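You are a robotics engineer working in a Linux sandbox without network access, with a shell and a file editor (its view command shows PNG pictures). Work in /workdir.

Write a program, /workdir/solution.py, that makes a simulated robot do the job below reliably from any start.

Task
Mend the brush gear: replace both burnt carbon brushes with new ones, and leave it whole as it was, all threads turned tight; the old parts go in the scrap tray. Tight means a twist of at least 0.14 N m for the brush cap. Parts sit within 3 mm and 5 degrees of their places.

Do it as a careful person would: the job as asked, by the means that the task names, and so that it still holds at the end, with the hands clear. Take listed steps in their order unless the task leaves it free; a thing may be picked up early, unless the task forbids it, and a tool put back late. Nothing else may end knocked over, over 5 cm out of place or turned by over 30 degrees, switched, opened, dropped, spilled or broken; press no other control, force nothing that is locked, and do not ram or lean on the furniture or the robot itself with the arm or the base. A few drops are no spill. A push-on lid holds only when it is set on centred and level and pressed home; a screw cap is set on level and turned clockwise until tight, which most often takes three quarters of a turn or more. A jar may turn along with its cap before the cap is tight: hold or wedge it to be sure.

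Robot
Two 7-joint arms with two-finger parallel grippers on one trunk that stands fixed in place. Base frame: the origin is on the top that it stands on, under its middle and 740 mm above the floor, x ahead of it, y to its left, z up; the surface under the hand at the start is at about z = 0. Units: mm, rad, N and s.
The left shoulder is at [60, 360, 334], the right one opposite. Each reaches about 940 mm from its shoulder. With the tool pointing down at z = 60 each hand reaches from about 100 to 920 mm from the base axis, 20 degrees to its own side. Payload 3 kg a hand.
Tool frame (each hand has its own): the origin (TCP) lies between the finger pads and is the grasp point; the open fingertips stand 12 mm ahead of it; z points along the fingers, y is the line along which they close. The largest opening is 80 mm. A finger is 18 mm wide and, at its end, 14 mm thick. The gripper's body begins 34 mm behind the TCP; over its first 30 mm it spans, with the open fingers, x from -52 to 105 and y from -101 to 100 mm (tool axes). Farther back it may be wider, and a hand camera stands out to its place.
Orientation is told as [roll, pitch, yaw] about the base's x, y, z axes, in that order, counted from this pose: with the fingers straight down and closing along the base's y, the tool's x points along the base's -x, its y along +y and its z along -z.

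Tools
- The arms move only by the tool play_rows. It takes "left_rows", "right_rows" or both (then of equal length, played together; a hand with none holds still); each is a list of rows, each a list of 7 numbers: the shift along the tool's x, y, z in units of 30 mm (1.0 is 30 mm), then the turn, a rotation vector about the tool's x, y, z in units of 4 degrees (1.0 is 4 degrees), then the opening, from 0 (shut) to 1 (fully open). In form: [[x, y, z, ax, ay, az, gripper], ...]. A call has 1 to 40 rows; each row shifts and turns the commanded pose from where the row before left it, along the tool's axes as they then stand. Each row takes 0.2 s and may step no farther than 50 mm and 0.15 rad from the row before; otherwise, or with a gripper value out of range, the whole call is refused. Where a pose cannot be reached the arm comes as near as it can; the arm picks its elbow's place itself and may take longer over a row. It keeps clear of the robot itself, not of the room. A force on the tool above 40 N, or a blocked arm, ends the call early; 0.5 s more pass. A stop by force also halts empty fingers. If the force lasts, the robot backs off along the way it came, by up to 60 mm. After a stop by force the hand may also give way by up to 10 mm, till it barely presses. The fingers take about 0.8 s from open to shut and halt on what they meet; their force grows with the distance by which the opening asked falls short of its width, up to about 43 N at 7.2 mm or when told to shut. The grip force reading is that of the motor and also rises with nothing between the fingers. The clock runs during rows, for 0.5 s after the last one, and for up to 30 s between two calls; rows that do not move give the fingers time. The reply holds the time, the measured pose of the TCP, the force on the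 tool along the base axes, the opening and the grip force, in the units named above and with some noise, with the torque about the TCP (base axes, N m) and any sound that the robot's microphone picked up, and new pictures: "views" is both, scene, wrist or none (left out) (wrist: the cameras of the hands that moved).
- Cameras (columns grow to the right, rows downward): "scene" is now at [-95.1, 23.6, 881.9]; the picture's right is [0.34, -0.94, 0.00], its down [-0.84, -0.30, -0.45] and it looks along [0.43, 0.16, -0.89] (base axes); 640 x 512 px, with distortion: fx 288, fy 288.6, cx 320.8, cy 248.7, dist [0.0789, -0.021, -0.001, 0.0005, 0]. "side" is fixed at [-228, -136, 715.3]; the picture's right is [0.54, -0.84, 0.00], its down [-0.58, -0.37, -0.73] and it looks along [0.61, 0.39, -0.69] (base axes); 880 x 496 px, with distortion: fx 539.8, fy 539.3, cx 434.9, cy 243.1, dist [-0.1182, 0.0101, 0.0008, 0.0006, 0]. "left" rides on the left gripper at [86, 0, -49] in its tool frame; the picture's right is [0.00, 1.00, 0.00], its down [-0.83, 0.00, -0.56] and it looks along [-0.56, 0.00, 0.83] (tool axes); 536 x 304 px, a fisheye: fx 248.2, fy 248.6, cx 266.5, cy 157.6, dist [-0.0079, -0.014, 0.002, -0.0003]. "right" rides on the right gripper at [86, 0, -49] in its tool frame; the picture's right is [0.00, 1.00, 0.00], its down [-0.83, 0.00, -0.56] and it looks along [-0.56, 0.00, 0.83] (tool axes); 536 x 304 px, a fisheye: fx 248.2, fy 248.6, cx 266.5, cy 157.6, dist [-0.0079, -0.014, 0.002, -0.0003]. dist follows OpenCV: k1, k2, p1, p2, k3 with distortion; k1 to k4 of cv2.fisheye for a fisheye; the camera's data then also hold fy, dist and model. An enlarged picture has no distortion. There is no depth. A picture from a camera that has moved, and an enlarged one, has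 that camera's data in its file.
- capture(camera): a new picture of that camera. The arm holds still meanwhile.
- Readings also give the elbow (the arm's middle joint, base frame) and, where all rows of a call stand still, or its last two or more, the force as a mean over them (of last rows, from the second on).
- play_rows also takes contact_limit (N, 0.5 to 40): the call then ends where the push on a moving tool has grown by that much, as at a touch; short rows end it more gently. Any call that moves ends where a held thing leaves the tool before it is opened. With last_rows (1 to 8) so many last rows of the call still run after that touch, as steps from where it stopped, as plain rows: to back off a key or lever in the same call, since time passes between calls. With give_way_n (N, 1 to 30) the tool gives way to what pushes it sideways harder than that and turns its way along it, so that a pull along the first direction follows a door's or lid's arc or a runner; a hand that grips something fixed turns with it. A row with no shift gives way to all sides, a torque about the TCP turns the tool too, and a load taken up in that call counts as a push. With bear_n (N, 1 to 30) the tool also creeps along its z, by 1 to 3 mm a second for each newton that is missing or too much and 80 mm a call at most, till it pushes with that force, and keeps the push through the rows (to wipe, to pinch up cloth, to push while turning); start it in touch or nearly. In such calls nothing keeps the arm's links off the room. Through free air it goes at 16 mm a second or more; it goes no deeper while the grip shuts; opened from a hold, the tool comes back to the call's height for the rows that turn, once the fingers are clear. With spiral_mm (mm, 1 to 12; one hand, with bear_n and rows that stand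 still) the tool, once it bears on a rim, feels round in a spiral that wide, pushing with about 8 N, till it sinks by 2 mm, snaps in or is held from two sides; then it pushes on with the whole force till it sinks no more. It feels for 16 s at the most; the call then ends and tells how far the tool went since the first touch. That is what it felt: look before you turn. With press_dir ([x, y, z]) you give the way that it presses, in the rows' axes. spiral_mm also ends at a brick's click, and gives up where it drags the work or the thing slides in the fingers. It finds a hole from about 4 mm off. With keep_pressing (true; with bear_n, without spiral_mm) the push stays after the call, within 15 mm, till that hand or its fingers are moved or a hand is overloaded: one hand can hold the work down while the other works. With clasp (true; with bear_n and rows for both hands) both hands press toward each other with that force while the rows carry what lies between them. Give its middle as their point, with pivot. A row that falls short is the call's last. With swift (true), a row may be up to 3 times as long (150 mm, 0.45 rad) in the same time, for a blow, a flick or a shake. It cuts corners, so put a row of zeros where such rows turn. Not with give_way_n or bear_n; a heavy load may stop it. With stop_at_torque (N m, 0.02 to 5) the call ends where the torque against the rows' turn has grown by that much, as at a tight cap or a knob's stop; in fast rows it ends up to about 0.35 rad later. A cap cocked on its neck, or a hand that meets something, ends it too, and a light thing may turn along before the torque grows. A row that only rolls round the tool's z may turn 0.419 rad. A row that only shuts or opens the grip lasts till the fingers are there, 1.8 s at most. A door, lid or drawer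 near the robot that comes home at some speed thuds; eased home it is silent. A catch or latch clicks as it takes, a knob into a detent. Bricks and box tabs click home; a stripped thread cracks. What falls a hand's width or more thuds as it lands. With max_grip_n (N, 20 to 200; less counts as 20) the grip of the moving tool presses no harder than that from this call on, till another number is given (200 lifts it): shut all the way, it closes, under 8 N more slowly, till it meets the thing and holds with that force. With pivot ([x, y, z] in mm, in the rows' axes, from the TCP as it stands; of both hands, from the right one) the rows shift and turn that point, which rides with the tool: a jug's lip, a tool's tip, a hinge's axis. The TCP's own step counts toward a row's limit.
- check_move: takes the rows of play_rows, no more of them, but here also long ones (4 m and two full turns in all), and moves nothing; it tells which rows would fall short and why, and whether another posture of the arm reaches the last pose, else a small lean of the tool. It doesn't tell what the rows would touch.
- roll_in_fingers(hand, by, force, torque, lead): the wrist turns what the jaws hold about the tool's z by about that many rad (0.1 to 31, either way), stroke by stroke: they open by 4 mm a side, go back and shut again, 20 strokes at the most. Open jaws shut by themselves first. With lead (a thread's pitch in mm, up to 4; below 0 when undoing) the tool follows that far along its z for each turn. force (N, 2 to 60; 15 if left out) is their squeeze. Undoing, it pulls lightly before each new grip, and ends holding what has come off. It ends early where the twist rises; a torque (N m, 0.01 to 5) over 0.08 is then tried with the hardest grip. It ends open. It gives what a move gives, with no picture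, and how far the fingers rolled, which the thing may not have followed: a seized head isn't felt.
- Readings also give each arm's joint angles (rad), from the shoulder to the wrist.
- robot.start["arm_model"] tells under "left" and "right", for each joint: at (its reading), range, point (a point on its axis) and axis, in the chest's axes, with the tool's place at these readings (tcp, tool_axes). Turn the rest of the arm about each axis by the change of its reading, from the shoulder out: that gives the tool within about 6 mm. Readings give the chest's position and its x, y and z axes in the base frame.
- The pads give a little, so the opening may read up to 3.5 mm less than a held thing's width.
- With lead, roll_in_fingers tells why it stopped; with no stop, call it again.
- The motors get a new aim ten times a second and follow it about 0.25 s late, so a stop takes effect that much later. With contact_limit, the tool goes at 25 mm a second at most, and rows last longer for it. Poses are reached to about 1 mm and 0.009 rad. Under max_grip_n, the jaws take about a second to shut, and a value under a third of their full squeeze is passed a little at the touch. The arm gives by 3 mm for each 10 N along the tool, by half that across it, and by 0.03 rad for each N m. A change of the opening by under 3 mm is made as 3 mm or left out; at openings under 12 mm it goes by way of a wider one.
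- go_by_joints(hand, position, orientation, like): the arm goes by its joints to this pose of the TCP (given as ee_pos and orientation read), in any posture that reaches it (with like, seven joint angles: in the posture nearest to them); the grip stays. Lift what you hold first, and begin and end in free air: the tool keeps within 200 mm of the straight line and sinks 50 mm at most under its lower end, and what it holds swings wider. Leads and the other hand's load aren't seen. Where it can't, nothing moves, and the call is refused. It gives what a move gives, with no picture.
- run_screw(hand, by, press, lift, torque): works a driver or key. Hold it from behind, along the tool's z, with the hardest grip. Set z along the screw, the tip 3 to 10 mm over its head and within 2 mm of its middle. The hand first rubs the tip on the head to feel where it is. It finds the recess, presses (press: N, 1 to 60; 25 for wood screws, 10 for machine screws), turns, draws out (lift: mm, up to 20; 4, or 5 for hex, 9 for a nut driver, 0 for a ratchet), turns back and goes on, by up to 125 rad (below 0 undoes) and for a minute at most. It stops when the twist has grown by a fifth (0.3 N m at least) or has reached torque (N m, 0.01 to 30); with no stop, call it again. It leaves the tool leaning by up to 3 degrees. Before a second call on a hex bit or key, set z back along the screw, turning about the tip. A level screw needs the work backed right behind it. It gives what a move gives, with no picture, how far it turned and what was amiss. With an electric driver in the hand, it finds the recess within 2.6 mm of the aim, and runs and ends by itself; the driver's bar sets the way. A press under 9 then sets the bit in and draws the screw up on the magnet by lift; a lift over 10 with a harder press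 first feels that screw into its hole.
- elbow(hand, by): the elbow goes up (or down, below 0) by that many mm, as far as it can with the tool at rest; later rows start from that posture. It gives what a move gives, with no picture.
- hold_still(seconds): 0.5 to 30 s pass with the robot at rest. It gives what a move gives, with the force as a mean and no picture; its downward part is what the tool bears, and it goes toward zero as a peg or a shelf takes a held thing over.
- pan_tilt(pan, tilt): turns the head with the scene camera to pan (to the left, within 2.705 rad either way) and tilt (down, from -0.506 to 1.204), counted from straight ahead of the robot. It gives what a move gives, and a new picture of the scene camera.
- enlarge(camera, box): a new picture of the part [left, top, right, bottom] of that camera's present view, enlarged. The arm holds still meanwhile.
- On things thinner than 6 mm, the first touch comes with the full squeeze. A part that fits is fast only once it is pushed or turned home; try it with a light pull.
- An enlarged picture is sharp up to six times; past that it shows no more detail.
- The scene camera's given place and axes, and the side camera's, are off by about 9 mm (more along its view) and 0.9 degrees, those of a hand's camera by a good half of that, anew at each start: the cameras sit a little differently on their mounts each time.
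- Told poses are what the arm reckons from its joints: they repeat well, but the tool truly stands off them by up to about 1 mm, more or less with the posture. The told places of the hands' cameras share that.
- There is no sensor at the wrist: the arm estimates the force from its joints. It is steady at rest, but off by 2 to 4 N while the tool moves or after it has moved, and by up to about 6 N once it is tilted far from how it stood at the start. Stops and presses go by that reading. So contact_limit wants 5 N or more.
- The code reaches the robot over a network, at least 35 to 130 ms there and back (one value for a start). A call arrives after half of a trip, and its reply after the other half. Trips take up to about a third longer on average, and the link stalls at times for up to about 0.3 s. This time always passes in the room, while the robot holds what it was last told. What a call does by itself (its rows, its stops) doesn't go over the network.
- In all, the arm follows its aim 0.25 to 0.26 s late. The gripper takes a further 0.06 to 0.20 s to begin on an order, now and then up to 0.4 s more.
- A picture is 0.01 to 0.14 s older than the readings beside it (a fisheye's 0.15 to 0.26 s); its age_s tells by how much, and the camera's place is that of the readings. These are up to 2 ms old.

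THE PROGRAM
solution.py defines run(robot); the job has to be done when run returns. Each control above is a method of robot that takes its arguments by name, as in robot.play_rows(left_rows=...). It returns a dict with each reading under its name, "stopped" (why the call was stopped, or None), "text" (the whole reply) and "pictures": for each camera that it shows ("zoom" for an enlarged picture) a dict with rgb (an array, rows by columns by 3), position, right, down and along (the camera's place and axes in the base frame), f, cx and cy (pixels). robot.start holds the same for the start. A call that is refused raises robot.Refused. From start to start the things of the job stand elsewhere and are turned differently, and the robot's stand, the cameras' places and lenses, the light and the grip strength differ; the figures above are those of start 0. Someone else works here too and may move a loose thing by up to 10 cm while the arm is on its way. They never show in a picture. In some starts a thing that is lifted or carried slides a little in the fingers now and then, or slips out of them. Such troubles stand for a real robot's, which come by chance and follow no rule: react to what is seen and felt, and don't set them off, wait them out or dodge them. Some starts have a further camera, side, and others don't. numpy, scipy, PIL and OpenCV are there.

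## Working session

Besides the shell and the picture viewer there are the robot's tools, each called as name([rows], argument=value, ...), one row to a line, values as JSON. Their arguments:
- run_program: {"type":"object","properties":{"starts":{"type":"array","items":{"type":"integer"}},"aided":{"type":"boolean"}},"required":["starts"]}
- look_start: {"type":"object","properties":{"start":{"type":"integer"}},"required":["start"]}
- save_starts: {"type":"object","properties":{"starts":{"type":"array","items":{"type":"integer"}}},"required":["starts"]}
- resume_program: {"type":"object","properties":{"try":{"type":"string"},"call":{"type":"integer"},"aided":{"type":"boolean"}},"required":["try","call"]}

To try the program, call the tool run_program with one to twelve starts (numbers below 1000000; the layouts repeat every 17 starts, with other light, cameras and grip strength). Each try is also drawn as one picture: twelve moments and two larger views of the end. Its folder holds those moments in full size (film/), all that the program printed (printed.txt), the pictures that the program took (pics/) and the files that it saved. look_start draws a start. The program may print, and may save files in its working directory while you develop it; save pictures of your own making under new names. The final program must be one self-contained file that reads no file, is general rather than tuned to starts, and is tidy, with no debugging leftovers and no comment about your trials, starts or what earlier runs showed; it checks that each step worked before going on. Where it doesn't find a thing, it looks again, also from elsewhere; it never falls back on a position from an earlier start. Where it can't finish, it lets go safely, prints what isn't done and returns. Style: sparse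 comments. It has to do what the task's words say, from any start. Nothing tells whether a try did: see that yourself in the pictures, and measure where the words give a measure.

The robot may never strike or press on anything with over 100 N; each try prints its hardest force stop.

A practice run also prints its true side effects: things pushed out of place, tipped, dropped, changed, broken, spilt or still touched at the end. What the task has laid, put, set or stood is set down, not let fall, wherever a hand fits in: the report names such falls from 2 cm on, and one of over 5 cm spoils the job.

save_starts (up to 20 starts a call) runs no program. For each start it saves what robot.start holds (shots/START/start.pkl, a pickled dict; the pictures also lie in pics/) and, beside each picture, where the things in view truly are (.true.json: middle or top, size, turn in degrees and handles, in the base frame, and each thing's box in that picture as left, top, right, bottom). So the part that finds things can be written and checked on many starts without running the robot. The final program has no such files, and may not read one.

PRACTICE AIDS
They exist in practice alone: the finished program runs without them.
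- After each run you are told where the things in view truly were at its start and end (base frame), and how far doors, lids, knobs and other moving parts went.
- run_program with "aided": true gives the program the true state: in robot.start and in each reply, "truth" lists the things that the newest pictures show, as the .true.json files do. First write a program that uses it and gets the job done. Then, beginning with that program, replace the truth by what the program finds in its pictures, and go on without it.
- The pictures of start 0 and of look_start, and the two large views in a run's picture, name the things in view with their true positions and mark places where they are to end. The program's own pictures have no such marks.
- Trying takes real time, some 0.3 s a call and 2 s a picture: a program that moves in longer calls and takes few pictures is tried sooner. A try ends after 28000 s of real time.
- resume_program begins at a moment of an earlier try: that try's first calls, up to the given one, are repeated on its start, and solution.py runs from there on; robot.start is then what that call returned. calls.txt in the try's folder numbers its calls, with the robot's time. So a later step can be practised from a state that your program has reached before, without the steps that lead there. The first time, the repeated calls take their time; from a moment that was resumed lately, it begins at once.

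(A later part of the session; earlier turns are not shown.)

```bash
cd /workdir; sed -n 560,1080p solution.py
```

```text
    """A held thing's pose in a view given in the tool's frame, and whether it has slid from `grip`."""
    coarse = [view.coarser(130 / view.f)]
    shifts = grid(-12, 13, -12, 13, 1, 0)[..., [0, 2, 1]].reshape(-1, 3)
    stayed = rate(coarse, kind, grip, vec(*itertools.product((-1, 0, 1), repeat=3))).max()
    scores = {a: rate(coarse, kind, Pose((0, 0, 0), rotvec([0, rad(a), 0])) * grip, shifts) for a in range(-24, 25, 3)}
    slid = np.max([*scores.values()]) > 1.3 * stayed + 0.03
    return fit([view], kind.shape, grip.moved(slid * shifts[scores[0].argmax()]), SNUG, 2)[0], slid


CELL, TALL, LOW, LEAFLET_SLOPE = 3.0, 400.0, 34.0, 1.85
LEVELS = (300, 260, 220, 190, 160, 130, 110, 90, 75, 60, 50, 40, 32, 25, 18, 12, 6, 0)
PALM = np.array([(x, y, z) for x, z in ((-32, -90), (-28, -60), (-21, -34), (-7, -34), (7, -34), (21, -34), (28, -60), (32, -90))
                 for y in np.linspace(-101, 101, 18)]
                + [(x, y, z) for x, z in ((-53, -80), (-53, -62), (-53, -44), (-41, -44), (-31, -44), (45, -80), (58, -74),
                                          (72, -62), (84, -50), (96, -48), (105, -57), (112, -68), (108, -84))
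                   for y in (-19, -6, 6, 19)]
                + [(r * math.cos(a), r * math.sin(a), z) for r, z in ((60, -115), (60, -150), (60, -185), (60, -230), (60, -280))
                   for a in np.radians(np.arange(0, 360, 15))], float)
WRIST_JOINT = np.array([rot_z(a) @ [88, 0, 0] for a in np.radians(np.arange(0, 360, 20))])
TIP = np.array([(x, y, 12) for x in range(-9, 10, 3) for y in (0, 4, 7, 10, 14)], float)
SHANK = np.array([(x, y, z) for x in range(-10, 11, 4)
                  for y, z in ((4, 2), (14, 2), (4, -7), (16, -7), (9, -16), (20, -16), (24, -25), (28, -33))], float)


def upright(pose):
    return pose.R[2, 2] > 0.7


def lying(pose):
    return abs(pose.R[2, 2]) < 0.7


class Thing:
    """A loose thing: where it rests (None while it is held or lost), and its seat in the gear if it has one."""

    def __init__(self, kind, pose, seat=None):
        self.kind, self.pose, self.seat = kind, pose, seat
        self.moves = self.slides = 0

    @property
    def seated(self):
        return self.seat is not None and upright(self.pose) and (abs(self.pose.p - self.seat.p) < (6, 6, 15)).all()


class Room:
    """The gear, the loose things of the job, and a bound on the height of everything else."""

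    def __init__(self, gear, tint, shoulder):
        self.gear, self.tint, self.shoulder, self.things = gear, tint, shoulder, []
        self.holders = [gear * flat(u, 0, 0, 0) for u in HOLDERS]
        self.cells = grid(-200, 950, -500, 800, CELL, 0)
        # What is not seen counts as tall behind the gear, where the leaflets stand, but not round the arm's own foot.
        behind = (gear.local(self.cells)[..., 1] < PLATE[2]) & (np.linalg.norm(self.cells[..., :2] - shoulder, axis=-1) > 280)
        self.bound = np.where(behind, TALL, LOW).astype(np.float32)
        self.bound[self.on_plate(self.cells, 4)] = 0

    def add(self, kind, pose, seat=None):
        self.things.append(Thing(kind, pose, seat))
        return self.things[-1]

    def on_plate(self, pts, grow=0.0):
        return over(FRAME[0], self.gear, pts, grow)

    def floor(self, pts):
        """The height at which a thing would rest."""
        floor = np.maximum(PLATE_TOP * self.on_plate(pts), DECK_TOP * over(FRAME[1], self.gear, pts))
        for tray in self.things:
            if tray.kind is TRAY and tray.pose is not None:
                floor = np.maximum(floor, TRAY_FLOOR * over(TRAY.shape[0], tray.pose, pts))
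        return floor

    def solids(self, but=None):
        loose = [(t.kind.shape, t.pose) for t in self.things if t.pose is not None and t is not but]
        return [(FRAME, self.gear)] + [(HOLDER, pose) for pose in self.holders] + loose

    def prepare(self, views, but=None):
        """Marks in each view its colours and what the known things hide."""
        for view in views:
            paint(view, self.tint)
            view.depth, view.levels = depth_of(view, self.solids(but)), {}
        return views

    def carve(self, view):
        """Lowers the bound wherever the view sees through to the bare table or to a known thing."""
        free = depth_of(view, self.solids(), 2.5)
        free[free > 9e3] = 0
        small = [(t.kind.shape, t.pose) for t in self.things if t.pose is not None and t.kind.size < 35 and t.pose.p[2] < 40]
        free[bare_table(view, self.tint) | (depth_of(view, small, 5) < 9e3)] = 1e4
        free = cv2.erode(free * view.clear, np.ones((2, 2)))
        cells = np.nonzero(self.bound > 0)
        pts, low = self.cells[cells], self.bound[cells]
        for z in LEVELS:
            left = np.flatnonzero(low > z)
            at = pts[left] + z * UP
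            far = view.pose.local(at)[:, 2]
            low[left[(far > 20) & (far < 900) & (far < sample(free, view.project(at), cv2.INTER_NEAREST))]] = z
        self.bound[cells] = low

    def trim_leaflet(self):
        """Finds the foot of the leaflet that leans back behind the gear, and bounds the heights by its slope."""
        at = self.gear.local(self.cells)[..., :2]
        near = (abs(at - (130, -175)) < (200, 110)).all(-1)
        lines = []
        for a in np.radians(np.arange(-24, 25)):
            back = (at - (130, 0)) @ vec(math.sin(a), -math.cos(a))
            row = (back[near] / CELL).astype(int).clip(0)
            bare = np.bincount(row, self.bound[near] == 0) / np.maximum(np.bincount(row), 100)
            edge = np.correlate(bare, np.r_[np.full(4, 1 / 4), np.full(8, -1 / 8)])
            lines.append((edge.max(), back - (edge.argmax() + 4) * CELL))
        edge, back = max(lines, key=lambda line: line[0])
        if edge > 0.6:
            card = np.where(at[..., 0] < 340, np.maximum(LOW, LEAFLET_SLOPE * (back + 6)), TALL)
            self.bound = np.minimum(self.bound, card).astype(np.float32)

    def index(self, pts):
        at = np.round((pts[..., :2] - self.cells[0, 0, :2]) / CELL).astype(np.int32)
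        return np.clip(at, 0, np.array(self.bound.shape) - 1)

    def heights(self, but=None):
        top = self.bound.copy()
        for shape, pose in self.solids(but):
            for part in shape:
                box, layer = pose(part.corners), np.zeros_like(top)
                cv2.fillConvexPoly(layer, cv2.convexHull(self.index(box)[:, ::-1].astype(np.int32)), float(box[:, 2].max()))
                top = np.maximum(top, layer)
        return top

    def gauge(self, opening, load=None, but=None, margin=0):
        """A function that tells how far the hand and its load are above everything at a goal."""
        top = self.heights(but)
        tips, shanks = (np.vstack([(pts + [0, opening / 2, 0]) * [1, side, 1] for side in (-1, 1)]) for pts in (TIP, SHANK))
        sets = [(tips, margin), (shanks, margin + 3), (PALM, margin + 8)] + ([] if load is None else [(load, margin + 3)])
        sets = [(pts, cv2.dilate(top, disc(grow))) for pts, grow in sets]
        under_arm = cv2.dilate(top, disc(45))

        def gap(goal):
            pose = tool(goal)
            back = np.r_[self.shoulder - goal[:2], 0] / math.dist(self.shoulder, goal[:2])
            # The wrist's joint faces the elbow, give or take the elbow's drift.
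            facing = WRIST_JOINT @ pose.R.T @ (back + 0.75 * UP)
            joint = pose(WRIST + WRIST_JOINT[facing > (0.95 if margin < 0 else 0.6) * facing.max()]) - 60 * UP
            parts = [(pose(pts), under) for pts, under in sets] + [(np.r_[joint, joint + 80 * back + 50 * UP], under_arm)]
            return min((at[:, 2] - under[tuple(self.index(at).T)]).min() for at, under in parts)

        return gap

    def open_places(self):
        """Places on the bare table, and the room round each."""
        room = cv2.distanceTransform((self.heights() < 1).astype(np.uint8), cv2.DIST_L2, 5)[::6, ::6] * CELL
        return self.cells[::6, ::6][room > 0], room[room > 0]


def over(part, pose, pts, grow=0.0):
    at = pose.local(pts)[..., :2]
    return ((at > part.corners.min(0)[:2] - grow) & (at < part.corners.max(0)[:2] + grow)).all(-1)


def disc(radius):
    return cv2.getStructuringElement(cv2.MORPH_ELLIPSE, (2 * round(max(0, radius) / CELL) + 1,) * 2)


WRIST, HAND_ENDS = vec(0, 0, -210), np.array([(0, -101, -40), (0, 101, -40), (112, 0, -65)], float)
FINGER = np.array([(x, y, z) for x in (-10, 10) for y, z in ((0, 13), (15, 13), (50, -34), (8, -34), (0, -10))], float)


class Trouble(Exception):
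    """The job cannot go on."""


class Lost(Trouble):
    """A thing is not where it should be: gone from its place or from the fingers."""


class Turned(Trouble):
    """A thing is in its place but rests otherwise than was thought."""


class Blocked(Trouble):
    """The arm has not got to where it was sent."""


def tool(goal):
    """Tool pose of a goal [x, y, z, yaw, pitch]; a positive pitch raises the camera's side."""
    return Pose(goal[:3], rot_z(goal[3]) @ rotvec([0, goal[4], 0]) @ DOWN0)


def shifted(goal, shift):
    return np.r_[goal[:3] + shift, goal[3:]]


def backed(goal, by):
    return shifted(goal, -by * tool(goal).R[:, 2])


class Arm:
    def __init__(self, robot, side):
        self.robot, self.side = robot, side
        model = robot.start["arm_model"][side]
        self.shoulder, self.height = vec(*model["point"][0][:2]), robot.start["chest position"][2]
        self.roll_range = model["range"][6]
        self.mount, self.holding = np.zeros(6), False
        self.read(robot.start)
        self.axes = self.at.R
        pic = robot.start["pictures"][side]
        self.lens = self.at.inv() * camera_pose(pic)
        self.lens_f, self.lens_centre, self.frame = pic["f"], vec(pic["cx"], pic["cy"]), vec(*pic["rgb"].shape[1::-1])
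        self.opening = 80.0

    def read(self, reply):
        turn = Rotation.from_euler("xyz", reply[self.side + "_orientation"]).as_matrix()
        self.at = Pose(reply[self.side + "_ee_pos"], turn @ DOWN0)
        self.width = reply[self.side + "_width"]
        self.elbow = vec(*reply[self.side + "_elbow"])
        self.joints = reply[self.side + "_joint angles"]
        self.reply = reply
        return reply

    def heading(self, p):
        return math.atan2(p[1] - self.shoulder[1], p[0] - self.shoulder[0])

    def mid_yaw(self, p):
        return self.heading(p) - np.mean(self.roll_range)

    def goal(self, p, yaw, pitch=0.0):
        mid = self.mid_yaw(p)
        return np.r_[p, mid + wrap(yaw - mid), pitch]

    def goal_of(self, pose):
        R = pose.R @ DOWN0
        return self.goal(pose.p, math.atan2(-R[0, 1], R[1, 1]), math.atan2(-R[2, 0], R[2, 2]))

    def roll_margin(self, goal):
        return np.ptp(self.roll_range) / 2 - abs(goal[3] - self.mid_yaw(goal))

    def strain(self, goal):
        """By about how many mm a goal takes the hand too far out, too straight, or too near the robot's pole or an arm's foot."""
        pose, other_foot = tool(goal), self.shoulder * [1, -1]
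        wrist, bearing = pose(WRIST), rot_z(self.heading(pose(WRIST)))
        way = wrist - [*self.shoulder, self.height]
        span, (outward, sideways, _) = np.linalg.norm(way), pose.R[:, 2] @ bearing
        off_pole = self.shoulder @ bearing[:2, 1] * np.sign(self.shoulder[1])
        off_foot = np.linalg.norm(pose(HAND_ENDS)[:, :2] - other_foot, axis=1).min()
        # A hand that leans sideways in line with the forearm lets the wrist flip over.
        straight = max(400 * (outward - 0.45), min(800 * (pose.R[:, 2] @ way / span - 0.3), 200 * abs(sideways)))
        return max(0, 140 - off_pole, 240 - math.dist(wrist[:2], other_foot), 4 * (120 - off_foot), straight,
                   330 - math.hypot(*way[:2]), 3 * (span - 785), 50 - 100 * self.roll_margin(goal))

    @property
    def here(self):
        goal = self.goal_of(Pose(self.at.p, self.axes))
        near = self.heading(self.at.p) - self.joints[6]
        goal[3] = near + wrap(goal[3] - near)
        return goal

    def rows(self, goals, step=45.0, turn=0.14, pause=0):
        rows, last, pose = [], self.here, Pose(self.at.p, self.axes)
        for goal in goals:
            d = goal - last
            if goal is not goals[-1] and np.abs(d * [1, 1, 1, 50, 50]).max() < 0.5:
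                continue
            count = math.ceil(max(np.linalg.norm(d[:3]) / step, np.hypot(*d[3:]) / turn, 1e-6))
            for i in range(1, count + 1):
                nxt = tool(last + d * i / count)
                hop = pose.inv() * nxt
                spin = Rotation.from_matrix(hop.R).as_rotvec()
                rows.append([*(hop.p / 30), *(spin / rad(4)), self.opening / 80])
                pose = nxt
            last = goal
            rows += self.still(pause)
        return rows

    def play(self, rows, **options):
        """Plays rows; returns why they were stopped, or None."""
        rows = np.array(rows, float).tolist()
        for i in range(0, len(rows), 40):
            part = rows[i:i + 40]
            stopped = self.read(self.robot.play_rows(**{self.side + "_rows": part}, **options))["stopped"]
            for row in part:
                self.axes = self.axes @ rotvec(vec(*row[3:6]) * rad(4))
            off = Rotation.from_matrix(self.axes.T @ self.at.R).magnitude()
            if off > 0.03 or "now the measured one" in self.reply["text"]:
                self.axes = self.at.R
            if self.holding and self.width < 5:
                self.holding = False
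                raise Lost("a part has slipped from the fingers")
            if stopped:
                return stopped
        return None

    def shortfalls(self, *goals):
        """For each row of a way through some goals, whether the arm would fall short of it."""
        if min(self.roll_margin(goal) for goal in goals) < -0.3:
            return [True]
        rows = np.array(self.rows(goals, 150.0, 0.7)).tolist()
        try:
            short = self.robot.check_move(**{self.side + "_rows": rows}).get(self.side + " hand would fall short", "")
        except self.robot.Refused:
            return [True]
        return [str(i + 1) in re.findall(r"\d+", short.split("(")[0]) for i in range(len(rows))]

    def go(self, *goals, step=45.0, **options):
        return self.play(self.rows(goals, step), **options)

    def mind_elbow(self):
        """Raises an elbow that has drifted to one side; left to itself it would swing out against the wall."""
        drift = abs((self.elbow[:2] - self.shoulder) @ rot_z(self.heading(self.at(WRIST)))[:2, 1])
        if drift > (50 if np.hypot(*self.elbow[:2]) > 240 else 120):
            self.read(self.robot.elbow(hand=self.side, by=300))

    def shun_pole(self):
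        """Sets the upper arm so that the elbow will pass to the right of the robot's pole."""
        like = self.joints + (0.45 - self.joints[2]) * vec(-1, 0, 1, 0, 0, 0, 0)
        with contextlib.suppress(self.robot.Refused):
            self.read(self.robot.go_by_joints(hand=self.side, position=self.at.p.tolist(), like=like.tolist(),
                                              orientation=self.reply[self.side + "_orientation"]))
            self.axes = self.at.R

    def reach(self, *goals, within=4.0):
        """Goes through free air and makes sure that it has arrived."""
        rows, stopped = self.rows(goals, pause=1), None
        for stretch in np.array_split(rows, math.ceil(len(rows) / 6)):
            self.mind_elbow()
            if stopped := self.play(stretch):
                break
        for _ in range(2):
            off = abs(self.here - goals[-1])
            if not stopped and (np.linalg.norm(off[:3]) > within / 2 or off[3:].max() > 0.02):
                stopped = self.play(self.rows(goals[-1:], pause=1))
        if stopped or np.linalg.norm(self.at.p - goals[-1][:3]) > within:
            raise Blocked("the arm cannot get to where it is needed")

    def still(self, count=1):
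        return [[0, 0, 0, 0, 0, 0, self.opening / 80]] * count

    def open(self, opening):
        self.holding = False
        if abs(opening - self.opening) > 1:
            self.opening = min(opening, 80.0)
            self.play(self.still())

    def shut(self, narrowest, widest, force=200):
        self.opening = 0.0
        self.play(self.still(2), max_grip_n=force)
        if not narrowest - 3.5 < self.width < widest + 3.5:
            raise Lost("the fingers have missed a part")
        self.holding = True

    def roll(self, angle, lead=0.0, rate=0.41, **options):
        """Turns the tool about its own axis, clockwise as seen from behind, following a thread's lead."""
        self.mind_elbow()
        count = int(abs(angle) / rate) + 1
        row = [0, 0, lead * angle / FULL / count / 30, 0, 0, angle / count / rad(4), self.opening / 80]
        return self.play([row] * count, **options)

    def look(self, at=None, size=0.0):
        """An enlarged picture of the hand's camera: wide, or of what lies within `size` of a point."""
        middle, half = self.lens_centre, 150.0
        if at is not None:
            q = (self.at * self.lens * Pose(self.mount[:3], rotvec(self.mount[3:]))).local(at)
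            off = np.hypot(q[0], q[1]) + 1e-6
            middle = middle + self.lens_f * math.atan2(off, q[2]) * q[:2] / off
            half = np.clip(self.lens_f * math.atan(size / np.linalg.norm(q)), 45, half)
        middle = np.clip(middle, half, self.frame - half)
        box = np.r_[middle - half, middle + half].round().astype(int).tolist()
        view = View(self.robot.enlarge(camera=self.side, box=box)["pictures"]["zoom"], self.mount)
        for side in (-1, 1):
            view.cover(self.at((FINGER + [0, self.width / 2, 0]) * [1, side, 1]))
        return view


CLEAR, HOVER, HUB = 14.0, 48.0, (40, 20, 200)
APPROACH = [(40, -200, 340, 90), (0, 0, 340, 0)]
RING = [(0, 0, 230, yaw) for yaw in (-80, 5, 95, 185)]
BEYOND = [(230, 90, 290, 170), (130, 150, 290, 60)]
FURTHER = [(-20, 190, 290, -60), (-120, 60, 290, 100), (330, 150, 290, 20), (200, 260, 290, 0), (-150, -80, 340, 0)]


def squared(R, way):
    """The nearest orientation that has one of its axes along `way`."""
    axis = max([*R.T, *-R.T], key=lambda a: a @ way)
    return Rotation.align_vectors([way], [axis])[0].as_matrix() @ R


def aligned(pose, was):
    """Of two poses that look alike, half a turn apart, the one nearer to how the thing was."""
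    return pose if pose.R[:, 0] @ was.R[:, 0] >= 0 else pose * flat(0, 0, 0, HALF)


def spanned(thing, goal):
    """How wide a thing is between the jaws at a goal."""
    pts = tool(goal).local(thing.pose(thing.kind.skin))
    return 2 * abs(pts[(abs(pts[:, 0]) < 11) & (pts[:, 2] < 12.5), 1]).max(initial=0)


def grip_point(thing, along, pitch):
    """Where a thing is gripped: on its axis, but with the fingertips clear of what it rests on."""
    at, floor = thing.pose([0, 0, along]), thing.pose(thing.kind.corners)[:, 2].min()
    return np.r_[at[:2], max(at[2], floor + 1 + 12 * math.cos(pitch) + 9 * abs(math.sin(pitch)))]


def leeway(gap, goal):
    return min(gap(backed(goal, back)) for back in (0, 15, 30))


def apart(one, other):
    return np.linalg.norm((one - other) * [1, 1, 1, 40, 40])


class Handler:
    """Finds, takes, carries and sets down loose things with one hand."""

    def __init__(self, robot):
        self.robot, self.arm = robot, Arm(robot, "right")
        self.room = self.held = self.grip = self.askew = None
        self.barred = []

    @property
    def load(self):
        return None if self.held is None else self.grip(self.held.kind.skin)

    def route(self, goal, *then):
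        """Goals that lead over everything to a goal, from which the arm can go on to `then`; or None."""
        arm, here = self.arm, self.arm.here
        gap = self.room.gauge(max(arm.width, arm.opening), self.load, margin=6)
        hub = np.r_[self.room.gear(HUB), (here[3] + goal[3]) / 2, 0]
        leave, enter = (shifted(end, way * min(1, 100 / (np.linalg.norm(way) + 1)))
                        for end in (here, goal) for way in [(hub - end)[:3] * [1, 1, 0]])
        misses = 0
        for via in ([], [leave, enter], [np.r_[here[:3], goal[3:]]], [np.r_[goal[:3], here[3:]]],
                    [leave], [enter], [leave, hub, enter]):
            stops, path = [here, *via, goal], []
            for leg in np.array(list(zip(stops, stops[1:]))):
                leg[:, 2] = leg[:, 2].max()
                line = np.linspace(*leg, 2 + int(np.abs((leg[1] - leg[0]) * [1, 1, 1, 110, 110]).max() / 9))
                path += [shifted(end, max(0, CLEAR - min(map(gap, line))) * UP) for end in leg[:1]]
                path += [np.r_[leg[1, :2], path[-1][2], leg[1, 3:]]]
            if max(stop[2] for stop in path) < 400:
                short = arm.shortfalls(*path, goal, *then)
                if not any(short):
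                    return path + [goal]
                misses += short[-1]
                if misses > 1:
                    break
        return None

    def way(self, goal, *then):
        """A route from here or, failing that, from over the gear with the wrist already turned and the elbow reset."""
        path = self.route(goal, *then)
        if path is None:
            self.lift_clear()
            if self.visit(np.r_[self.room.gear(HUB), goal[3], 0]):
                self.arm.shun_pole()
                path = self.route(goal, *then)
        return path

    def follow(self, path, within=4.0):
        """Goes along a path; where the arm is blocked, it rises and returns False."""
        try:
            self.arm.reach(*path, within=within)
        except Blocked:
            self.arm.go(shifted(self.arm.here, 70 * UP), step=20)
            return False
        return True

    def lift_clear(self):
        arm = self.arm
        if self.held:
            rise = 12 - self.room.gauge(arm.width, self.load)(arm.here)
            if rise > 2:
                arm.go(shifted(arm.here, rise * UP), step=6)

    def travel(self, goal):
        self.lift_clear()
        for _ in range(2):
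            path = self.way(goal)
            if path and self.follow(path):
                return
        raise Blocked("there is no way to where the hand is needed")

    def visit(self, goal):
        """Goes to a place to look from, or higher up if something stands there; False if the arm cannot."""
        if self.room:
            path = self.route(shifted(goal, max(0, CLEAR - self.room.gauge(80, self.load, margin=12)(goal)) * UP))
        else:
            path = None if any(self.arm.shortfalls(goal)) else [goal]
        return path is not None and self.follow(path, 60)

    def shots(self, frame, stations):
        """Wide views from those of some stations (x, y, z, yaw in a frame) that the arm can reach."""
        return [self.look() for *at, yaw in stations if self.visit(self.arm.goal(frame(at), frame.yaw + rad(yaw)))]

    def look(self, at=None, size=0.0):
        view = self.arm.look(at, size)
        if self.held:
            view.cover(self.arm.at(self.load))
        return view

    def glance(self, kind, pose, span, but=None):
        """Looks from where the hand is for a thing near a pose; returns where it is, or None."""
        box = pose(kind.corners)
        views = self.room.prepare([self.look(box.mean(0), 1.3 * kind.size + span + 15)], but)
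        found, score = match(views, kind, pose.p * [1, 1, 0], box[:, 2].min(), span)
        if score > (SURE if kind is TRAY else FAIR):
            return aligned(found, pose)
        return pose if but and score > FAINT and np.linalg.norm(found.p - pose.p) < 8 else None

    def look_closely(self, kind, pose):
        """Goes to see whether a thing really rests about there."""
        arm, box = self.arm, pose(kind.corners)
        for turn in (0, 80, -80):
            yaw = arm.heading(pose.p) + rad(turn)
            for back in (40, 110):
                at = np.r_[box.mean(0)[:2], box[:, 2].max()] + rot_z(yaw) @ [-back, 0, 70 + kind.size + back / 2]
                if self.visit(arm.goal(at, yaw, -rad(back - 40) / 4)):
                    found = self.glance(kind, pose, 12)
                    if found:
                        return found
                    break
        return None

    def pick_out(self, views, kind, middle, radius, count, under=120):
```

```bash
cd /workdir; sed -n 1080,1400p solution.py
```

```text
    def pick_out(self, views, kind, middle, radius, count, under=120):
        """Poses of up to `count` things, where the heights are `under` so much; doubtful ones are looked at closely."""
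        poses = []
        for pose, score in search(self.room.prepare(views), kind, self.room, middle, radius, count, under):
            if len(poses) < count:
                pose = pose if score > SURE else self.look_closely(kind, pose)
                if pose is not None and all(np.linalg.norm(pose.p - other.p) > 11 for other in poses):
                    poses.append(pose)
        return poses

    def on_seat(self, views, thing, least):
        """The pose at which some views show a thing on or just above its seat, or None."""
        shifts = np.outer(np.arange(0, 13, 2), UP)
        score = rate(self.room.prepare(views, thing), thing.kind, thing.seat, shifts)
        return thing.seat.moved(shifts[score.argmax()]) if score.max() > least else None

    def find(self, thing):
        """Looks for a thing that has got away, first round where it was and then everywhere."""
        arm, gear = self.arm, self.room.gear
        # A burnt brush shows faintly in its holder: unless the fingers have just missed it there, they will feel for it.
        least = FAINT if thing.kind is BURNT and not (thing.pose and thing.seated) else FAIR
        was, thing.pose = thing.pose or arm.at * self.grip, None
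        if self.held is thing:
            self.held = None
        if self.held is None:
            arm.open(80)
        around = [(-50, 0, 250, 0), (-30, -40, 250, 100), (-30, 40, 250, -80)]
        rounds = [(flat(*was.p[:2], 0, arm.heading(was.p)), around, was.p, 200),
                  (gear, RING[::3] + BEYOND + APPROACH[::-1], gear([60, 60, 0]), 420), (gear, FURTHER, gear([60, 60, 0]), 480)]
        views = []
        for frame, stations, middle, radius in rounds:
            views += self.shots(frame, stations)
            seated = thing.seat and views and self.on_seat(views, thing, least)
            for pose in [seated] if seated else self.pick_out(views, thing.kind, middle, radius, 1, LOW + 10):
                thing.pose = aligned(pose, was)
                return self.review(views, thing, was.p)
        raise Trouble(f"a {thing.kind.name} cannot be found")

    def review(self, views, but, middle):
        """Finds anew those other loose things round a place that some views no longer show where they were."""
        for thing in self.room.things:
            kind, was = thing.kind, thing.pose
            if was and thing is not but and kind is not BURNT and not thing.seated and math.dist(was.p, middle) < 200:
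                _, score = match(self.room.prepare(views, thing), kind, was.p * [1, 1, 0], was(kind.corners)[:, 2].min(), 6)
                if score < SURE:
                    thing.pose = None
                    thing.pose = aligned([*self.pick_out(views, kind, was.p, 130, 1, LOW + 10), was][0], was)

    def level_grips(self, thing, dearest=math.inf):
        """Grips from above, as (cost, goal); those that take a thing askew or by its ends only serve to move it."""
        arm, kind, pose = self.arm, thing.kind, thing.pose
        if kind is CAP and not lying(pose):
            ways = [(0, arm.mid_yaw(pose.p) + rad(turn), 0) for turn in range(-120, 121, 30)]
        else:
            most = 0 if kind in (GUARD, CAP) else 45 if upright(pose) else 30
            # A cap is hollow: by its ends it is taken high up, at the rim.
            ways = [(cost + 4 * bool(skew) + abs(skew) / 30, math.atan2(side[1], side[0]) + rad(turn + skew), lift)
                    for side, cost, lift in zip(pose.R.T, (0.5, 0, 4) if kind is GUARD else (0, 0.5, 4), (0, 0, 13 * (kind is CAP)))
                    if abs(side[2]) < 0.72 for turn in (90, -90) for skew in range(-most, most + 1, 15)]
        return [(total, arm.goal(grip_point(thing, along, pitch) + lift * UP, yaw, pitch))
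                for cost, yaw, lift in ways for along in (kind.holds if lying(pose) else [kind.hold])
                for pitch in np.radians([0, 12, -12, 18, 25, -25, 35, -35])
                if (total := cost + lying(pose) * abs(along) / 12 + 7 * abs(pitch)) < dearest]

    def square_grips(self, thing):
        return self.level_grips(thing, 1)

    def slanted_grips(self, thing):
        """The grips that let the wrist turn a thing a quarter toward upright; it must not lean toward the shoulder."""
        pose, slant = thing.pose, rad(35 if thing.kind is CAP else 48)
        yaws = [math.atan2(pose.R[1, 2], pose.R[0, 2])] if lying(pose) else np.radians(np.arange(0, 360, 30))
        return [(0, self.arm.goal(grip_point(thing, thing.kind.hold, slant), yaw, slant))
                for yaw in yaws if math.cos(yaw - self.arm.heading(pose.p)) > -0.5]

    def plan_grip(self, thing, grips, tight=False):
        """The handiest of some grips that has room and is in reach, with the way there and the opening."""
        arm, ranked = self.arm, []
        gauge = functools.cache(lambda opening: self.room.gauge(opening, but=thing, margin=-8 * tight))
        for cost, goal in grips(thing):
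            failures = sum(apart(goal, other) < 8 for other in self.barred)
            for play in (24, 12, 8)[:2 + tight] if arm.roll_margin(goal) > -0.1 and failures < 2 else ():
                opening = 2 * round(spanned(thing, goal) / 2) + play
                gap = leeway(gauge(opening), goal) if opening <= 80 else 0
                if gap > 0.5:
                    cost += (play < 20) + max(0, 8 - gap) / 16 + arm.strain(goal) / 40 + 8 * failures
                    ranked.append((cost + 0.1 * abs(goal[3] - arm.here[3]), goal, opening))
                    break
        for _, goal, opening in sorted(ranked, key=lambda r: r[0])[:40]:
            path = self.way(backed(goal, HOVER), goal)
            if path:
                return path, goal, opening
            self.barred.append(goal)
        return None

    def take(self, thing, grips, tight=False):
        """Grips a thing after a last look at it; False if none of the grips will do."""
        arm = self.arm
        for _ in range(4):
            plan = self.plan_grip(thing, grips, tight)
            if plan is None:
                return False
            path, planned, arm.opening = plan
            if not self.follow(path):
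                self.barred.append(planned)
                continue
            was, pose = thing.pose, self.glance(thing.kind, thing.pose, 12, thing)
            if pose is None:
                break
            thing.pose = pose
            if abs(pose.R[2, 2] - was.R[2, 2]) > 0.5:
                raise Turned(f"a {thing.kind.name} has tipped over")
            near = [goal for _, goal in grips(thing) if apart(goal, planned) < 6]
            if near:
                self.seize(thing, min(near, key=lambda goal: apart(goal, planned)))
                return True
        raise Lost(f"a {thing.kind.name} is not in its place")

    def seize(self, thing, goal):
        arm, kind, width = self.arm, thing.kind, spanned(thing, goal)
        try:
            arm.go(backed(goal, 30))
            arm.go(goal, step=5, contact_limit=12)
            if np.linalg.norm(arm.at.p - goal[:3]) > 3:
                self.barred.append(goal)
                raise Lost(f"the fingers cannot get round a {kind.name}")
            arm.shut(min(width, *kind.widths), width)
        except Lost:
            self.let_go(width)
            raise
        grip = arm.at.inv() * thing.pose
        # The jaws centre and square what they shut on, unless it jams on its corners.
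        self.askew = kind is not CAP and not -3.5 < arm.width - kind.widths[abs(grip.R[1, :2]).argmax()] < 1
        R = grip.R if self.askew else squared(grip.R, vec(0, 1, 0))
        self.held, self.grip, thing.pose = thing, Pose(grip.p * [1, 0, 1], R), None

    def let_go(self, width, back=40):
        self.arm.open(width + 18)
        self.held = None
        self.arm.go(backed(self.arm.here, back), step=20)

    def goal_for(self, pose):
        return self.arm.goal_of(pose * self.grip.inv())

    def hover(self, pose, height):
        """Brings the held thing over a pose and looks at it; returns the view, or None if it has slid in the fingers."""
        arm, kind = self.arm, self.held.kind
        self.travel(shifted(self.goal_for(pose), height * UP))
        view = arm.look(arm.at(self.load).mean(0), 1.3 * kind.size + 22)
        paint(view, self.room.tint)
        own = copy.copy(view)
        own.told, own.levels = arm.at.inv() * view.told, {}
        grip, slid = in_hand(own, kind, self.grip)
        # What keeps sliding is fitted as it is held.
        if slid and self.held.slides < 2:
            self.held.slides += 1
            return None
        self.grip = grip
        view.cover(arm.at(self.load))
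        return view

    def set_down(self, pose):
        """Lowers the held thing till it bears at a pose and lets go; False if something is in the way."""
        arm, thing, goal = self.arm, self.held, self.goal_for(pose)
        self.travel(shifted(goal, 28 * UP))
        if not arm.go(shifted(goal, 12 * UP), step=4, contact_limit=8):
            arm.go(shifted(goal, -12 * UP), step=1.5, contact_limit=6)
        if arm.at.p[2] > goal[2] + 18:
            self.room.bound[np.linalg.norm((self.room.cells - pose.p)[..., :2], axis=-1) < thing.kind.size] = LOW
            return False
        thing.pose = pose
        if thing.kind is CAP:
            self.shed_cap()
        else:
            self.let_go(arm.width)
        return True

    def shed_cap(self):
        """Lets go of a cap and feels whether it has stayed; one that clings to a pad is rubbed off on the table."""
        arm, down, clear, self.held = self.arm, self.arm.here, 20 - self.load[:, 2].min(), None
        for k in range(14):
            arm.open(56)
            arm.go(backed(down, clear), step=14)
            arm.open(0)
            if arm.width < 5:
                return
            arm.go(backed(down, -7), step=4)
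            twist = [[0, 0, 0, 0, 0, -1.5 * (-1) ** k, 0], [0, 0, 0, 0, 0, 0, 0.7]]
            arm.play(twist + [[way / 5, 0, 0, 0, 0, 0, 0.7] for way in (1, 1, -1, -1, -1, 1) if k > 2])
        raise Trouble("a cap clings to a finger")

    def table_places(self):
        """Open places on the table, as (cost, place): best are roomy ones near the gear, with no new brush on the way."""
        size, start = min(self.held.kind.size, 25), self.arm.at.p * [1, 1, 0]
        pts, room = self.room.open_places()
        cost = np.linalg.norm(pts - self.room.gear([0, 80, 0]), axis=1) - 3 * np.minimum(room, size + 30)
        good = (room > size + 12) & (pts[:, 0] > 80) & (cost < 350)
        ways = np.linspace(start, pts, 30)
        for brush in self.room.things:
            if brush.kind is NEW and brush.pose and not brush.seated:
                cost += 160 * (np.linalg.norm((ways - brush.pose.p)[..., :2], axis=-1).min(0) < self.held.kind.size + 10)
        return list(zip(cost[good], pts[good]))

    def spots(self, places, rest, next_grips):
        """Resting poses for the held thing with room to let go and for one of the next grips, the handiest first."""
        arm, kind, here = self.arm, self.held.kind, self.arm.here
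        gap, room_for = self.room.gauge(arm.width + 24, margin=3), self.room.gauge(0, self.load, margin=9)
        next_gap = self.room.gauge(max(kind.widths) + 24, margin=6)

        def will_do(grip):
            return (max(arm.strain(grip), arm.strain(backed(grip, HOVER))) < 15 and leeway(next_gap, grip) > 0.5
                    and all(apart(grip, other) > 20 for other in self.barred))

        yaws = here[3] + np.radians(np.arange(0, 360, 20)) - self.goal_for(kind.resting(0, 0, 0, 0, rest))[3]
        options = [(cost + 10 * arm.strain(goal) + 8 * abs(goal[3] - here[3]), pose, goal) for cost, at in places
                   for pose in (kind.resting(*at, yaw, rest) for yaw in yaws) for goal in [self.goal_for(pose)]]
        for _, pose, goal in sorted(options, key=lambda option: option[0]):
            if arm.roll_margin(goal) > 0.1 and gap(goal) > -1.5 and room_for(goal) > -3:
                if next_grips is None or arm.strain(goal) < 45 and any(will_do(grip) for _, grip in next_grips(Thing(kind, pose))):
                    yield pose, goal

    def park(self, next_grips, rest=ON_END, places=None):
        """Sets the held thing down at the best of some places; returns whether the next grips have room there."""
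        tried = []
        for wish in [next_grips] * 3 + [None] * 2:
            fresh = ((pose, goal) for pose, goal in self.spots(places or self.table_places(), rest, wish)
                     if all(apart(goal, other) > 20 for other in tried))
            for pose, goal in itertools.islice(fresh, 8):
                tried.append(goal)
                if self.way(shifted(goal, 28 * UP), goal, backed(goal, HOVER)):
                    if self.set_down(pose):
                        return wish is not None
                    break
        raise Trouble(f"there is no room to set a {self.held.kind.name} down")

    def as_held(self):
        """The way of resting that is nearest to how the held thing hangs."""
        return squared((self.arm.at * self.grip).R, UP)

    def make_room(self, thing, middle, reach):
        """For a thing's sake, moves one other part out of some reach of a place; False if there is none to move."""
        def distance(at, part):
            return math.dist(at[:2], middle[:2]) - part.kind.size

        def move(part):
            if not (upright(part.pose) and self.take(part, self.level_grips)):
                return False
            places = [(cost + 8 * max(0, reach + 15 - distance(at, part)), at) for cost, at in self.table_places()]
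            self.park(self.square_grips, ON_END, places)
            part.moves += 1
            return True

        near = [part for part in self.room.things if part is not thing and part.kind in (GUARD, CAP, NEW)
                and part.pose and not part.seated and distance(part.pose.p, part) < reach]
        near.sort(key=lambda part: (part.moves, distance(part.pose.p, part)))
        return any(self.insist(part, functools.partial(move, part)) for part in near)

    def pick_up(self, thing):
        """Takes a thing from above, if need be after making room round it, or at last with hardly any to spare."""
        for _ in range(3):
            if self.take(thing, self.level_grips):
                return True
            if not self.make_room(thing, thing.pose.p, 100):
                break
        return self.take(thing, self.level_grips, tight=True)

    def turn_up(self, thing):
        """Turns a thing a quarter toward upright or, where the hand has no room for that, lays it where it has."""
        if self.take(thing, self.slanted_grips):
            # A cap is too low for the hand to lean the whole way; it settles by itself.
            short = rad(22) * (thing.kind is CAP)
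            held, way = (self.arm.at * self.grip).R, self.arm.at.R[:, 1]
            rest = rotvec(short * way) @ squared(rotvec(-HALF / 2 * way) @ held, UP)
            self.park(self.square_grips if rest[2, 2] > 0.7 else self.slanted_grips, rest)
        elif self.pick_up(thing):
            # On top of an open holder, a brush lies clear of all that would be in the way of a slanted hand.
            perches = [(-300, holder([0, 0, NECK_TOP])) for holder in self.room.holders if thing.kind is NEW]
            if not self.park(self.slanted_grips, self.as_held(), perches + self.table_places()):
                self.make_room(thing, self.room.gear([90, 190, 0]), 220)
        else:
            return False
        return True

    def fetch(self, thing, lean=0.0):
        """Takes a thing upright in a hand that leans by `lean` at most, setting it down in between if need be."""
        for _ in range(10):
            if not (self.pick_up(thing) if upright(thing.pose) else self.turn_up(thing)):
                raise Trouble(f"the hand cannot get at a {thing.kind.name}")
            if self.held:
                if not self.askew and abs(self.arm.here[4]) < lean + 0.05:
                    return
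                self.park(self.square_grips)
        raise Trouble(f"a {thing.kind.name} cannot be taken squarely")

    def insist(self, thing, action):
        """Does something with a thing; whenever the thing gets away, finds it and begins again."""
        for _ in range(8):
            try:
                return action()
            except Turned:
                continue
            except Lost:
                self.find(thing)
        raise Trouble(f"a {thing.kind.name} keeps getting away")

    def give_up(self):
        """Sets down what is held, if need be right where it is, and takes the hand away."""
        arm = self.arm
        with contextlib.suppress(Trouble, self.robot.Refused):
            if arm.holding:
                self.park(None, self.as_held())
        with contextlib.suppress(Trouble, self.robot.Refused):
            if arm.holding:
                arm.go(np.r_[arm.at.p[:2], 12, arm.here[3:]], step=4, contact_limit=6)
        with contextlib.suppress(Trouble, self.robot.Refused):
            arm.open(max(arm.opening, arm.width + 18))
            arm.go(shifted(arm.here, max(0, 260 - arm.at.p[2]) * UP), step=20)


STROKE, TIGHT, GENTLE_GRIP = rad(270), 0.3, 28
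```

```bash
cd /workdir; sed -n 1400,1690p solution.py
```

```text
class Job(Handler):
    def __init__(self, robot):
        super().__init__(robot)
        self.guard = self.tray = None
        self.caps, self.burnt, self.new = [], [], []

    def steps(self):
        yield "finding the parts", self.survey
        yield "laying out the new brushes", self.lay_out
        yield "taking off the guard", lambda: self.take_off(self.guard)
        for verb, step in (("unscrewing cap", lambda k: self.take_off(self.caps[k])), ("scrapping burnt brush", self.scrap),
                           ("fitting new brush", self.fit_brush), ("screwing on cap", self.screw_on)):
            for k in (0, 1):
                yield f"{verb} {k + 1}", functools.partial(step, k)
        yield "putting the guard back", self.put_on_guard
        yield "taking the hand away", lambda: self.travel(self.arm.goal(self.room.gear([0, 0, 260]), self.arm.here[3]))

    def park_left_arm(self):
        left = Arm(self.robot, "left")
        left.reach(*[np.r_[left.shoulder + 480 * vec(math.cos(a), math.sin(a)), 480, a, 0] for a in np.radians([30, 70, 110])],
                   within=40)
        a = rad(152)
        with contextlib.suppress(self.robot.Refused):
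            self.robot.go_by_joints(hand="left", position=[*(left.shoulder + 520 * vec(math.cos(a), math.sin(a))), 480],
                                    orientation=[0, 0, a], like=[-a, 0.1, 0, 1.5, 0, 1.4, 0])

    def spot(self):
        """Rough pose of the gear, from the head's camera."""
        for pan in (None, 0.0, 0.7, -0.5):
            if pan is not None:
                self.robot.pan_tilt(pan=pan, tilt=1.1)
            gear = spot_gear(View(self.robot.enlarge(camera="scene", box=[120, 60, 520, 420])["pictures"]["zoom"]))
            if gear is not None:
                return gear
        raise Trouble("the brush gear cannot be seen")

    def survey(self):
        arm = self.arm
        self.park_left_arm()
        arm.reach(shifted(arm.here, UP * max(0, 340 - arm.at.p[2])))
        rough = self.spot()
        views = self.shots(rough, APPROACH)
        ring = self.shots(rough, RING)
        views += self.shots(rough, BEYOND)
        gear = calibrate(ring, views, arm.mount, rough)
        if gear is None:
            raise Trouble("the brush gear cannot be made out")
        views += ring
        room = self.room = Room(gear, table_tint(ring), arm.shoulder)
        self.guard = room.add(GUARD, *[gear.moved(GUARD_SEAT * UP)] * 2)
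        self.caps, self.burnt = ([room.add(kind, seat, seat) for seat in (holder.moved(z * UP) for holder in room.holders)]
                                 for kind, z in ((CAP, CAP_SEAT), (BURNT, BRUSH_SEAT)))
        for view in views:
            room.carve(view)
        for stations in ([], FURTHER):
            more = self.shots(gear, stations)
            views += more
            for view in more:
                room.carve(view)
            if self.tray is None:
                for pose in self.pick_out(views, TRAY, gear([120, 60, 0]), 400, 1):
                    self.tray = room.add(TRAY, pose)
                    room.bound[over(TRAY.shape[0], pose, room.cells, 7)] = 0
                    room.trim_leaflet()
            self.new += [room.add(NEW, pose) for pose in self.pick_out(views, NEW, gear([80, 80, 0]), 420, 2 - len(self.new))]
            if self.tray and len(self.new) == 2:
                break
        else:
            raise Trouble("the scrap tray and two new brushes cannot all be found")
        for view in views:
            room.carve(view)
        # A brush behind the gear is fitted first, while the hand has most room there.
        self.new.sort(key=lambda brush: gear.local(brush.pose.p)[1])

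    def lay_out(self):
        """Moves the new brushes that lie to roomy places, while the table and the tray are still empty."""
        def move(brush):
            if not upright(brush.pose) and self.pick_up(brush):
                self.park(self.square_grips, self.as_held())

        for brush in self.new:
            self.insist(brush, functools.partial(move, brush))

    def seat_seen(self, thing, freedom):
        """The pose of a thing on its seat as a look shows it, or None."""
        box = thing.pose(thing.kind.corners)
        views = self.room.prepare([self.look(box.mean(0), thing.kind.size + 20)], thing)
        pose, share = max((fit(views, thing.kind.shape, thing.pose.moved(z * UP), freedom, 3) for z in (0, 4, 8)),
                          key=lambda found: found[1])
        return pose if share > 0.4 else None

    def sits(self, thing, felt):
        """Whether a thing is down on its seat: as a look shows it, or failing that as it was felt."""
        pose = self.seat_seen(thing, SEATED)
        return felt if pose is None else pose.p[2] < thing.seat.p[2] + 2.5

    def pull(self, thing):
        """Grips a thing on its seat and, if it is a cap, unscrews it."""
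        arm, kind = self.arm, thing.kind
        yaw = arm.mid_yaw(thing.pose.p) - STROKE / 2 if kind is CAP else self.room.gear.yaw + HALF / 2 * (kind is not GUARD)
        arm.opening = kind.widths[kind is GUARD] + 20
        self.travel(backed(arm.goal(thing.pose([0, 0, kind.hold]), yaw), HOVER))
        seen = self.seat_seen(thing, vec(2, 2, 0.3, 0, 0, 0))
        if seen is not None and np.linalg.norm(seen.p - thing.pose.p) < 4:
            thing.pose = thing.pose.moved((seen.p - thing.pose.p) * [1, 1, 0])
            thing.seat = thing.seat.moved((seen.p - thing.seat.p) * [1, 1, 0])
        self.seize(thing, arm.goal(thing.pose([0, 0, kind.hold]), yaw))
        if kind is CAP:
            self.unscrew()

    def unscrew(self):
        arm, start = self.arm, self.arm.here[3]
        for stroke in range(16):
            arm.roll(-STROKE, CAP_LEAD)
            if stroke >= 3:
                at = arm.here
                if not arm.go(shifted(at, 7 * UP), step=1.2, contact_limit=12) and arm.at.p[2] > at[2] + 5:
                    return
                arm.go(at)
            arm.open(46)
            arm.roll(arm.here[3] - start)
            arm.shut(*CAP.widths)
        self.let_go(arm.width)
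        raise Trouble("a cap does not come off")

    def take_off(self, thing):
        def attempt():
            if thing.seated:
                self.pull(thing)
            elif self.room.on_plate(thing.pose(thing.kind.corners), 5).any():
                self.fetch(thing, rad(35))
            if self.held:
                self.park(self.square_grips)

        self.insist(thing, attempt)

    def in_tray(self, thing):
        return over(TRAY.shape[0], self.tray.pose, thing.pose(thing.kind.corners), 4).all()

    def scrap(self, k):
        brush, was_set_down = self.burnt[k], []

        def attempt():
            if brush.seated:
                self.pull(brush)
            elif was_set_down and self.in_tray(brush) or not self.pick_up(brush):
                if self.in_tray(brush):
                    return
                raise Trouble("the hand cannot get at a burnt brush")
            self.check_tray()
            best = vec((-26, 26)[k], 0, TRAY_FLOOR)
            places = grid(-39, 40, -13, 14, 13, TRAY_FLOOR).reshape(-1, 3)
            self.park(None, self.as_held(), [(3 * math.dist(at, best), self.tray.pose(at)) for at in places])
            was_set_down.append(True)
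            brush.pose = self.glance(BURNT, brush.pose, 9, brush) or self.miss(brush)

        self.insist(brush, attempt)
        brush.seat = None

    def miss(self, thing):
        raise Lost(f"a {thing.kind.name} is not where it was set down")

    def check_tray(self):
        """Looks at the tray from above; if it has been moved, finds it and what is in it again."""
        tray, was = self.tray, self.tray.pose
        inside = [brush for brush in self.burnt if brush.pose and self.in_tray(brush)]
        self.travel(self.arm.goal(was([0, 0, 150]), self.arm.here[3]))
        seen = self.glance(TRAY, was, 16, tray)
        if seen is None:
            self.find(tray)
        else:
            tray.pose = seen
        for brush in inside:
            brush.pose = tray.pose * was.inv() * brush.pose

    def mount(self, thing, attempt, lean=0.0):
        """Fetches a thing and tries to seat it; after a miss it is set down and taken anew."""
        def persist():
            for _ in range(5):
                if thing.seated:
                    self.pull(thing)
                    self.park(self.square_grips)
                self.fetch(thing, lean)
                if attempt():
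                    return
                if self.held:
                    self.park(self.square_grips)
            raise Trouble(f"a {thing.kind.name} does not go home")

        self.insist(thing, persist)

    def fit_brush(self, k):
        arm, brush, holder = self.arm, self.new[k], self.room.holders[k]
        brush.seat = holder.moved(BRUSH_SEAT * UP)

        def push_in():
            seat = max((brush.seat * flat(0, 0, 0, turn) for turn in (0, HALF)),
                       key=lambda pose: arm.roll_margin(self.goal_for(pose)))
            view = self.hover(seat, 54)
            if view is None:
                return False
            slot, share = fit([view], HOLDER, holder, vec(2, 2, 0, 0, 0, 0), 2)
            goal = self.goal_for(seat.moved((slot.p - holder.p) * (share > 0.5)))
            arm.go(shifted(goal, 43 * UP), step=10)
            arm.go(shifted(goal, 34 * UP), step=5, contact_limit=8)
            arm.go(shifted(goal, -2 * UP), step=2, contact_limit=6)
            if arm.at.p[2] > goal[2] + 3:
                arm.play(arm.still(2), bear_n=10, spiral_mm=3, press_dir=(-UP @ arm.axes).tolist())
            if arm.at.p[2] > goal[2] + 6:
                return False
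            felt, brush.pose = arm.at.p[2] < goal[2] + 3, brush.seat
            self.let_go(arm.width)
            return self.sits(brush, felt)

        self.mount(brush, push_in, rad(25))

    def screw_on(self, k):
        arm, cap = self.arm, self.caps[k]
        seat = cap.seat
        start = arm.mid_yaw(seat.p) + STROKE / 2

        def set_on():
            turned = Pose(seat.p, rot_z(start - self.goal_for(seat)[3]) @ seat.R)
            if self.hover(turned, 42) is None:
                return False
            goal = self.goal_for(turned)
            if not arm.go(shifted(goal, 28 * UP), step=5, contact_limit=8):
                arm.go(shifted(goal, 4 * UP), step=2, contact_limit=5)
            if arm.at.p[2] > goal[2] + 13:
                return False
            cap.pose = seat
            turns = self.tighten(seat, start)
            self.let_go(CAP.widths[0] - 9)
            return turns is not None and self.sits(cap, turns > 2.3)

        self.mount(cap, set_on)

    def tighten(self, seat, start):
        """Turns a cap till the twist stops it twice running; returns how many turns it took, or None."""
        arm, stops, turned = self.arm, 0, 0.0
        for _ in range(14):
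            arm.shut(*CAP.widths, GENTLE_GRIP)
            stopped = arm.roll(STROKE, 0, 0.41 if turned < 2 and not stops else 0.2, bear_n=5, stop_at_torque=TIGHT)
            turn = start - arm.here[3]
            turned += turn / FULL
            stops = 0 if "torque" not in str(stopped) else stops + 1 if turn < rad(35) else 1
            arm.open(46)
            if stops > 1:
                return turned
            arm.roll(-turn)
            arm.go(np.r_[seat([0, 0, CAP.hold + max(0, 8.5 - CAP_LEAD * turned)]), start, 0])
        return None

    def put_on_guard(self):
        arm, guard = self.arm, self.guard

        def press_on():
            if self.hover(guard.seat, 54) is None:
                return False
            goal = self.goal_for(guard.seat)
            arm.go(shifted(goal, 44 * UP), step=10)
            if arm.go(shifted(goal, 10 * UP), step=5, contact_limit=8):
                return False
            arm.go(shifted(goal, -6 * UP), step=1.5, contact_limit=8)
            for force in (18, 26, 30, 30):
                if "snap" not in arm.reply["text"]:
                    arm.play(arm.still(8), bear_n=force)
            if "snap" not in arm.reply["text"]:
                return False
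            guard.pose = guard.seat
            self.let_go(arm.width, 70)
            return self.sits(guard, True)

        self.mount(guard, press_on)


def run(robot):
    job = Job(robot)
    steps = list(job.steps())
    for done, (name, step) in enumerate(steps):
        try:
            step()
        except Exception as why:
            job.give_up()
            print(f"Stopped: {why}. Not done: {', '.join(name for name, _ in steps[done:])}.")
            return
```

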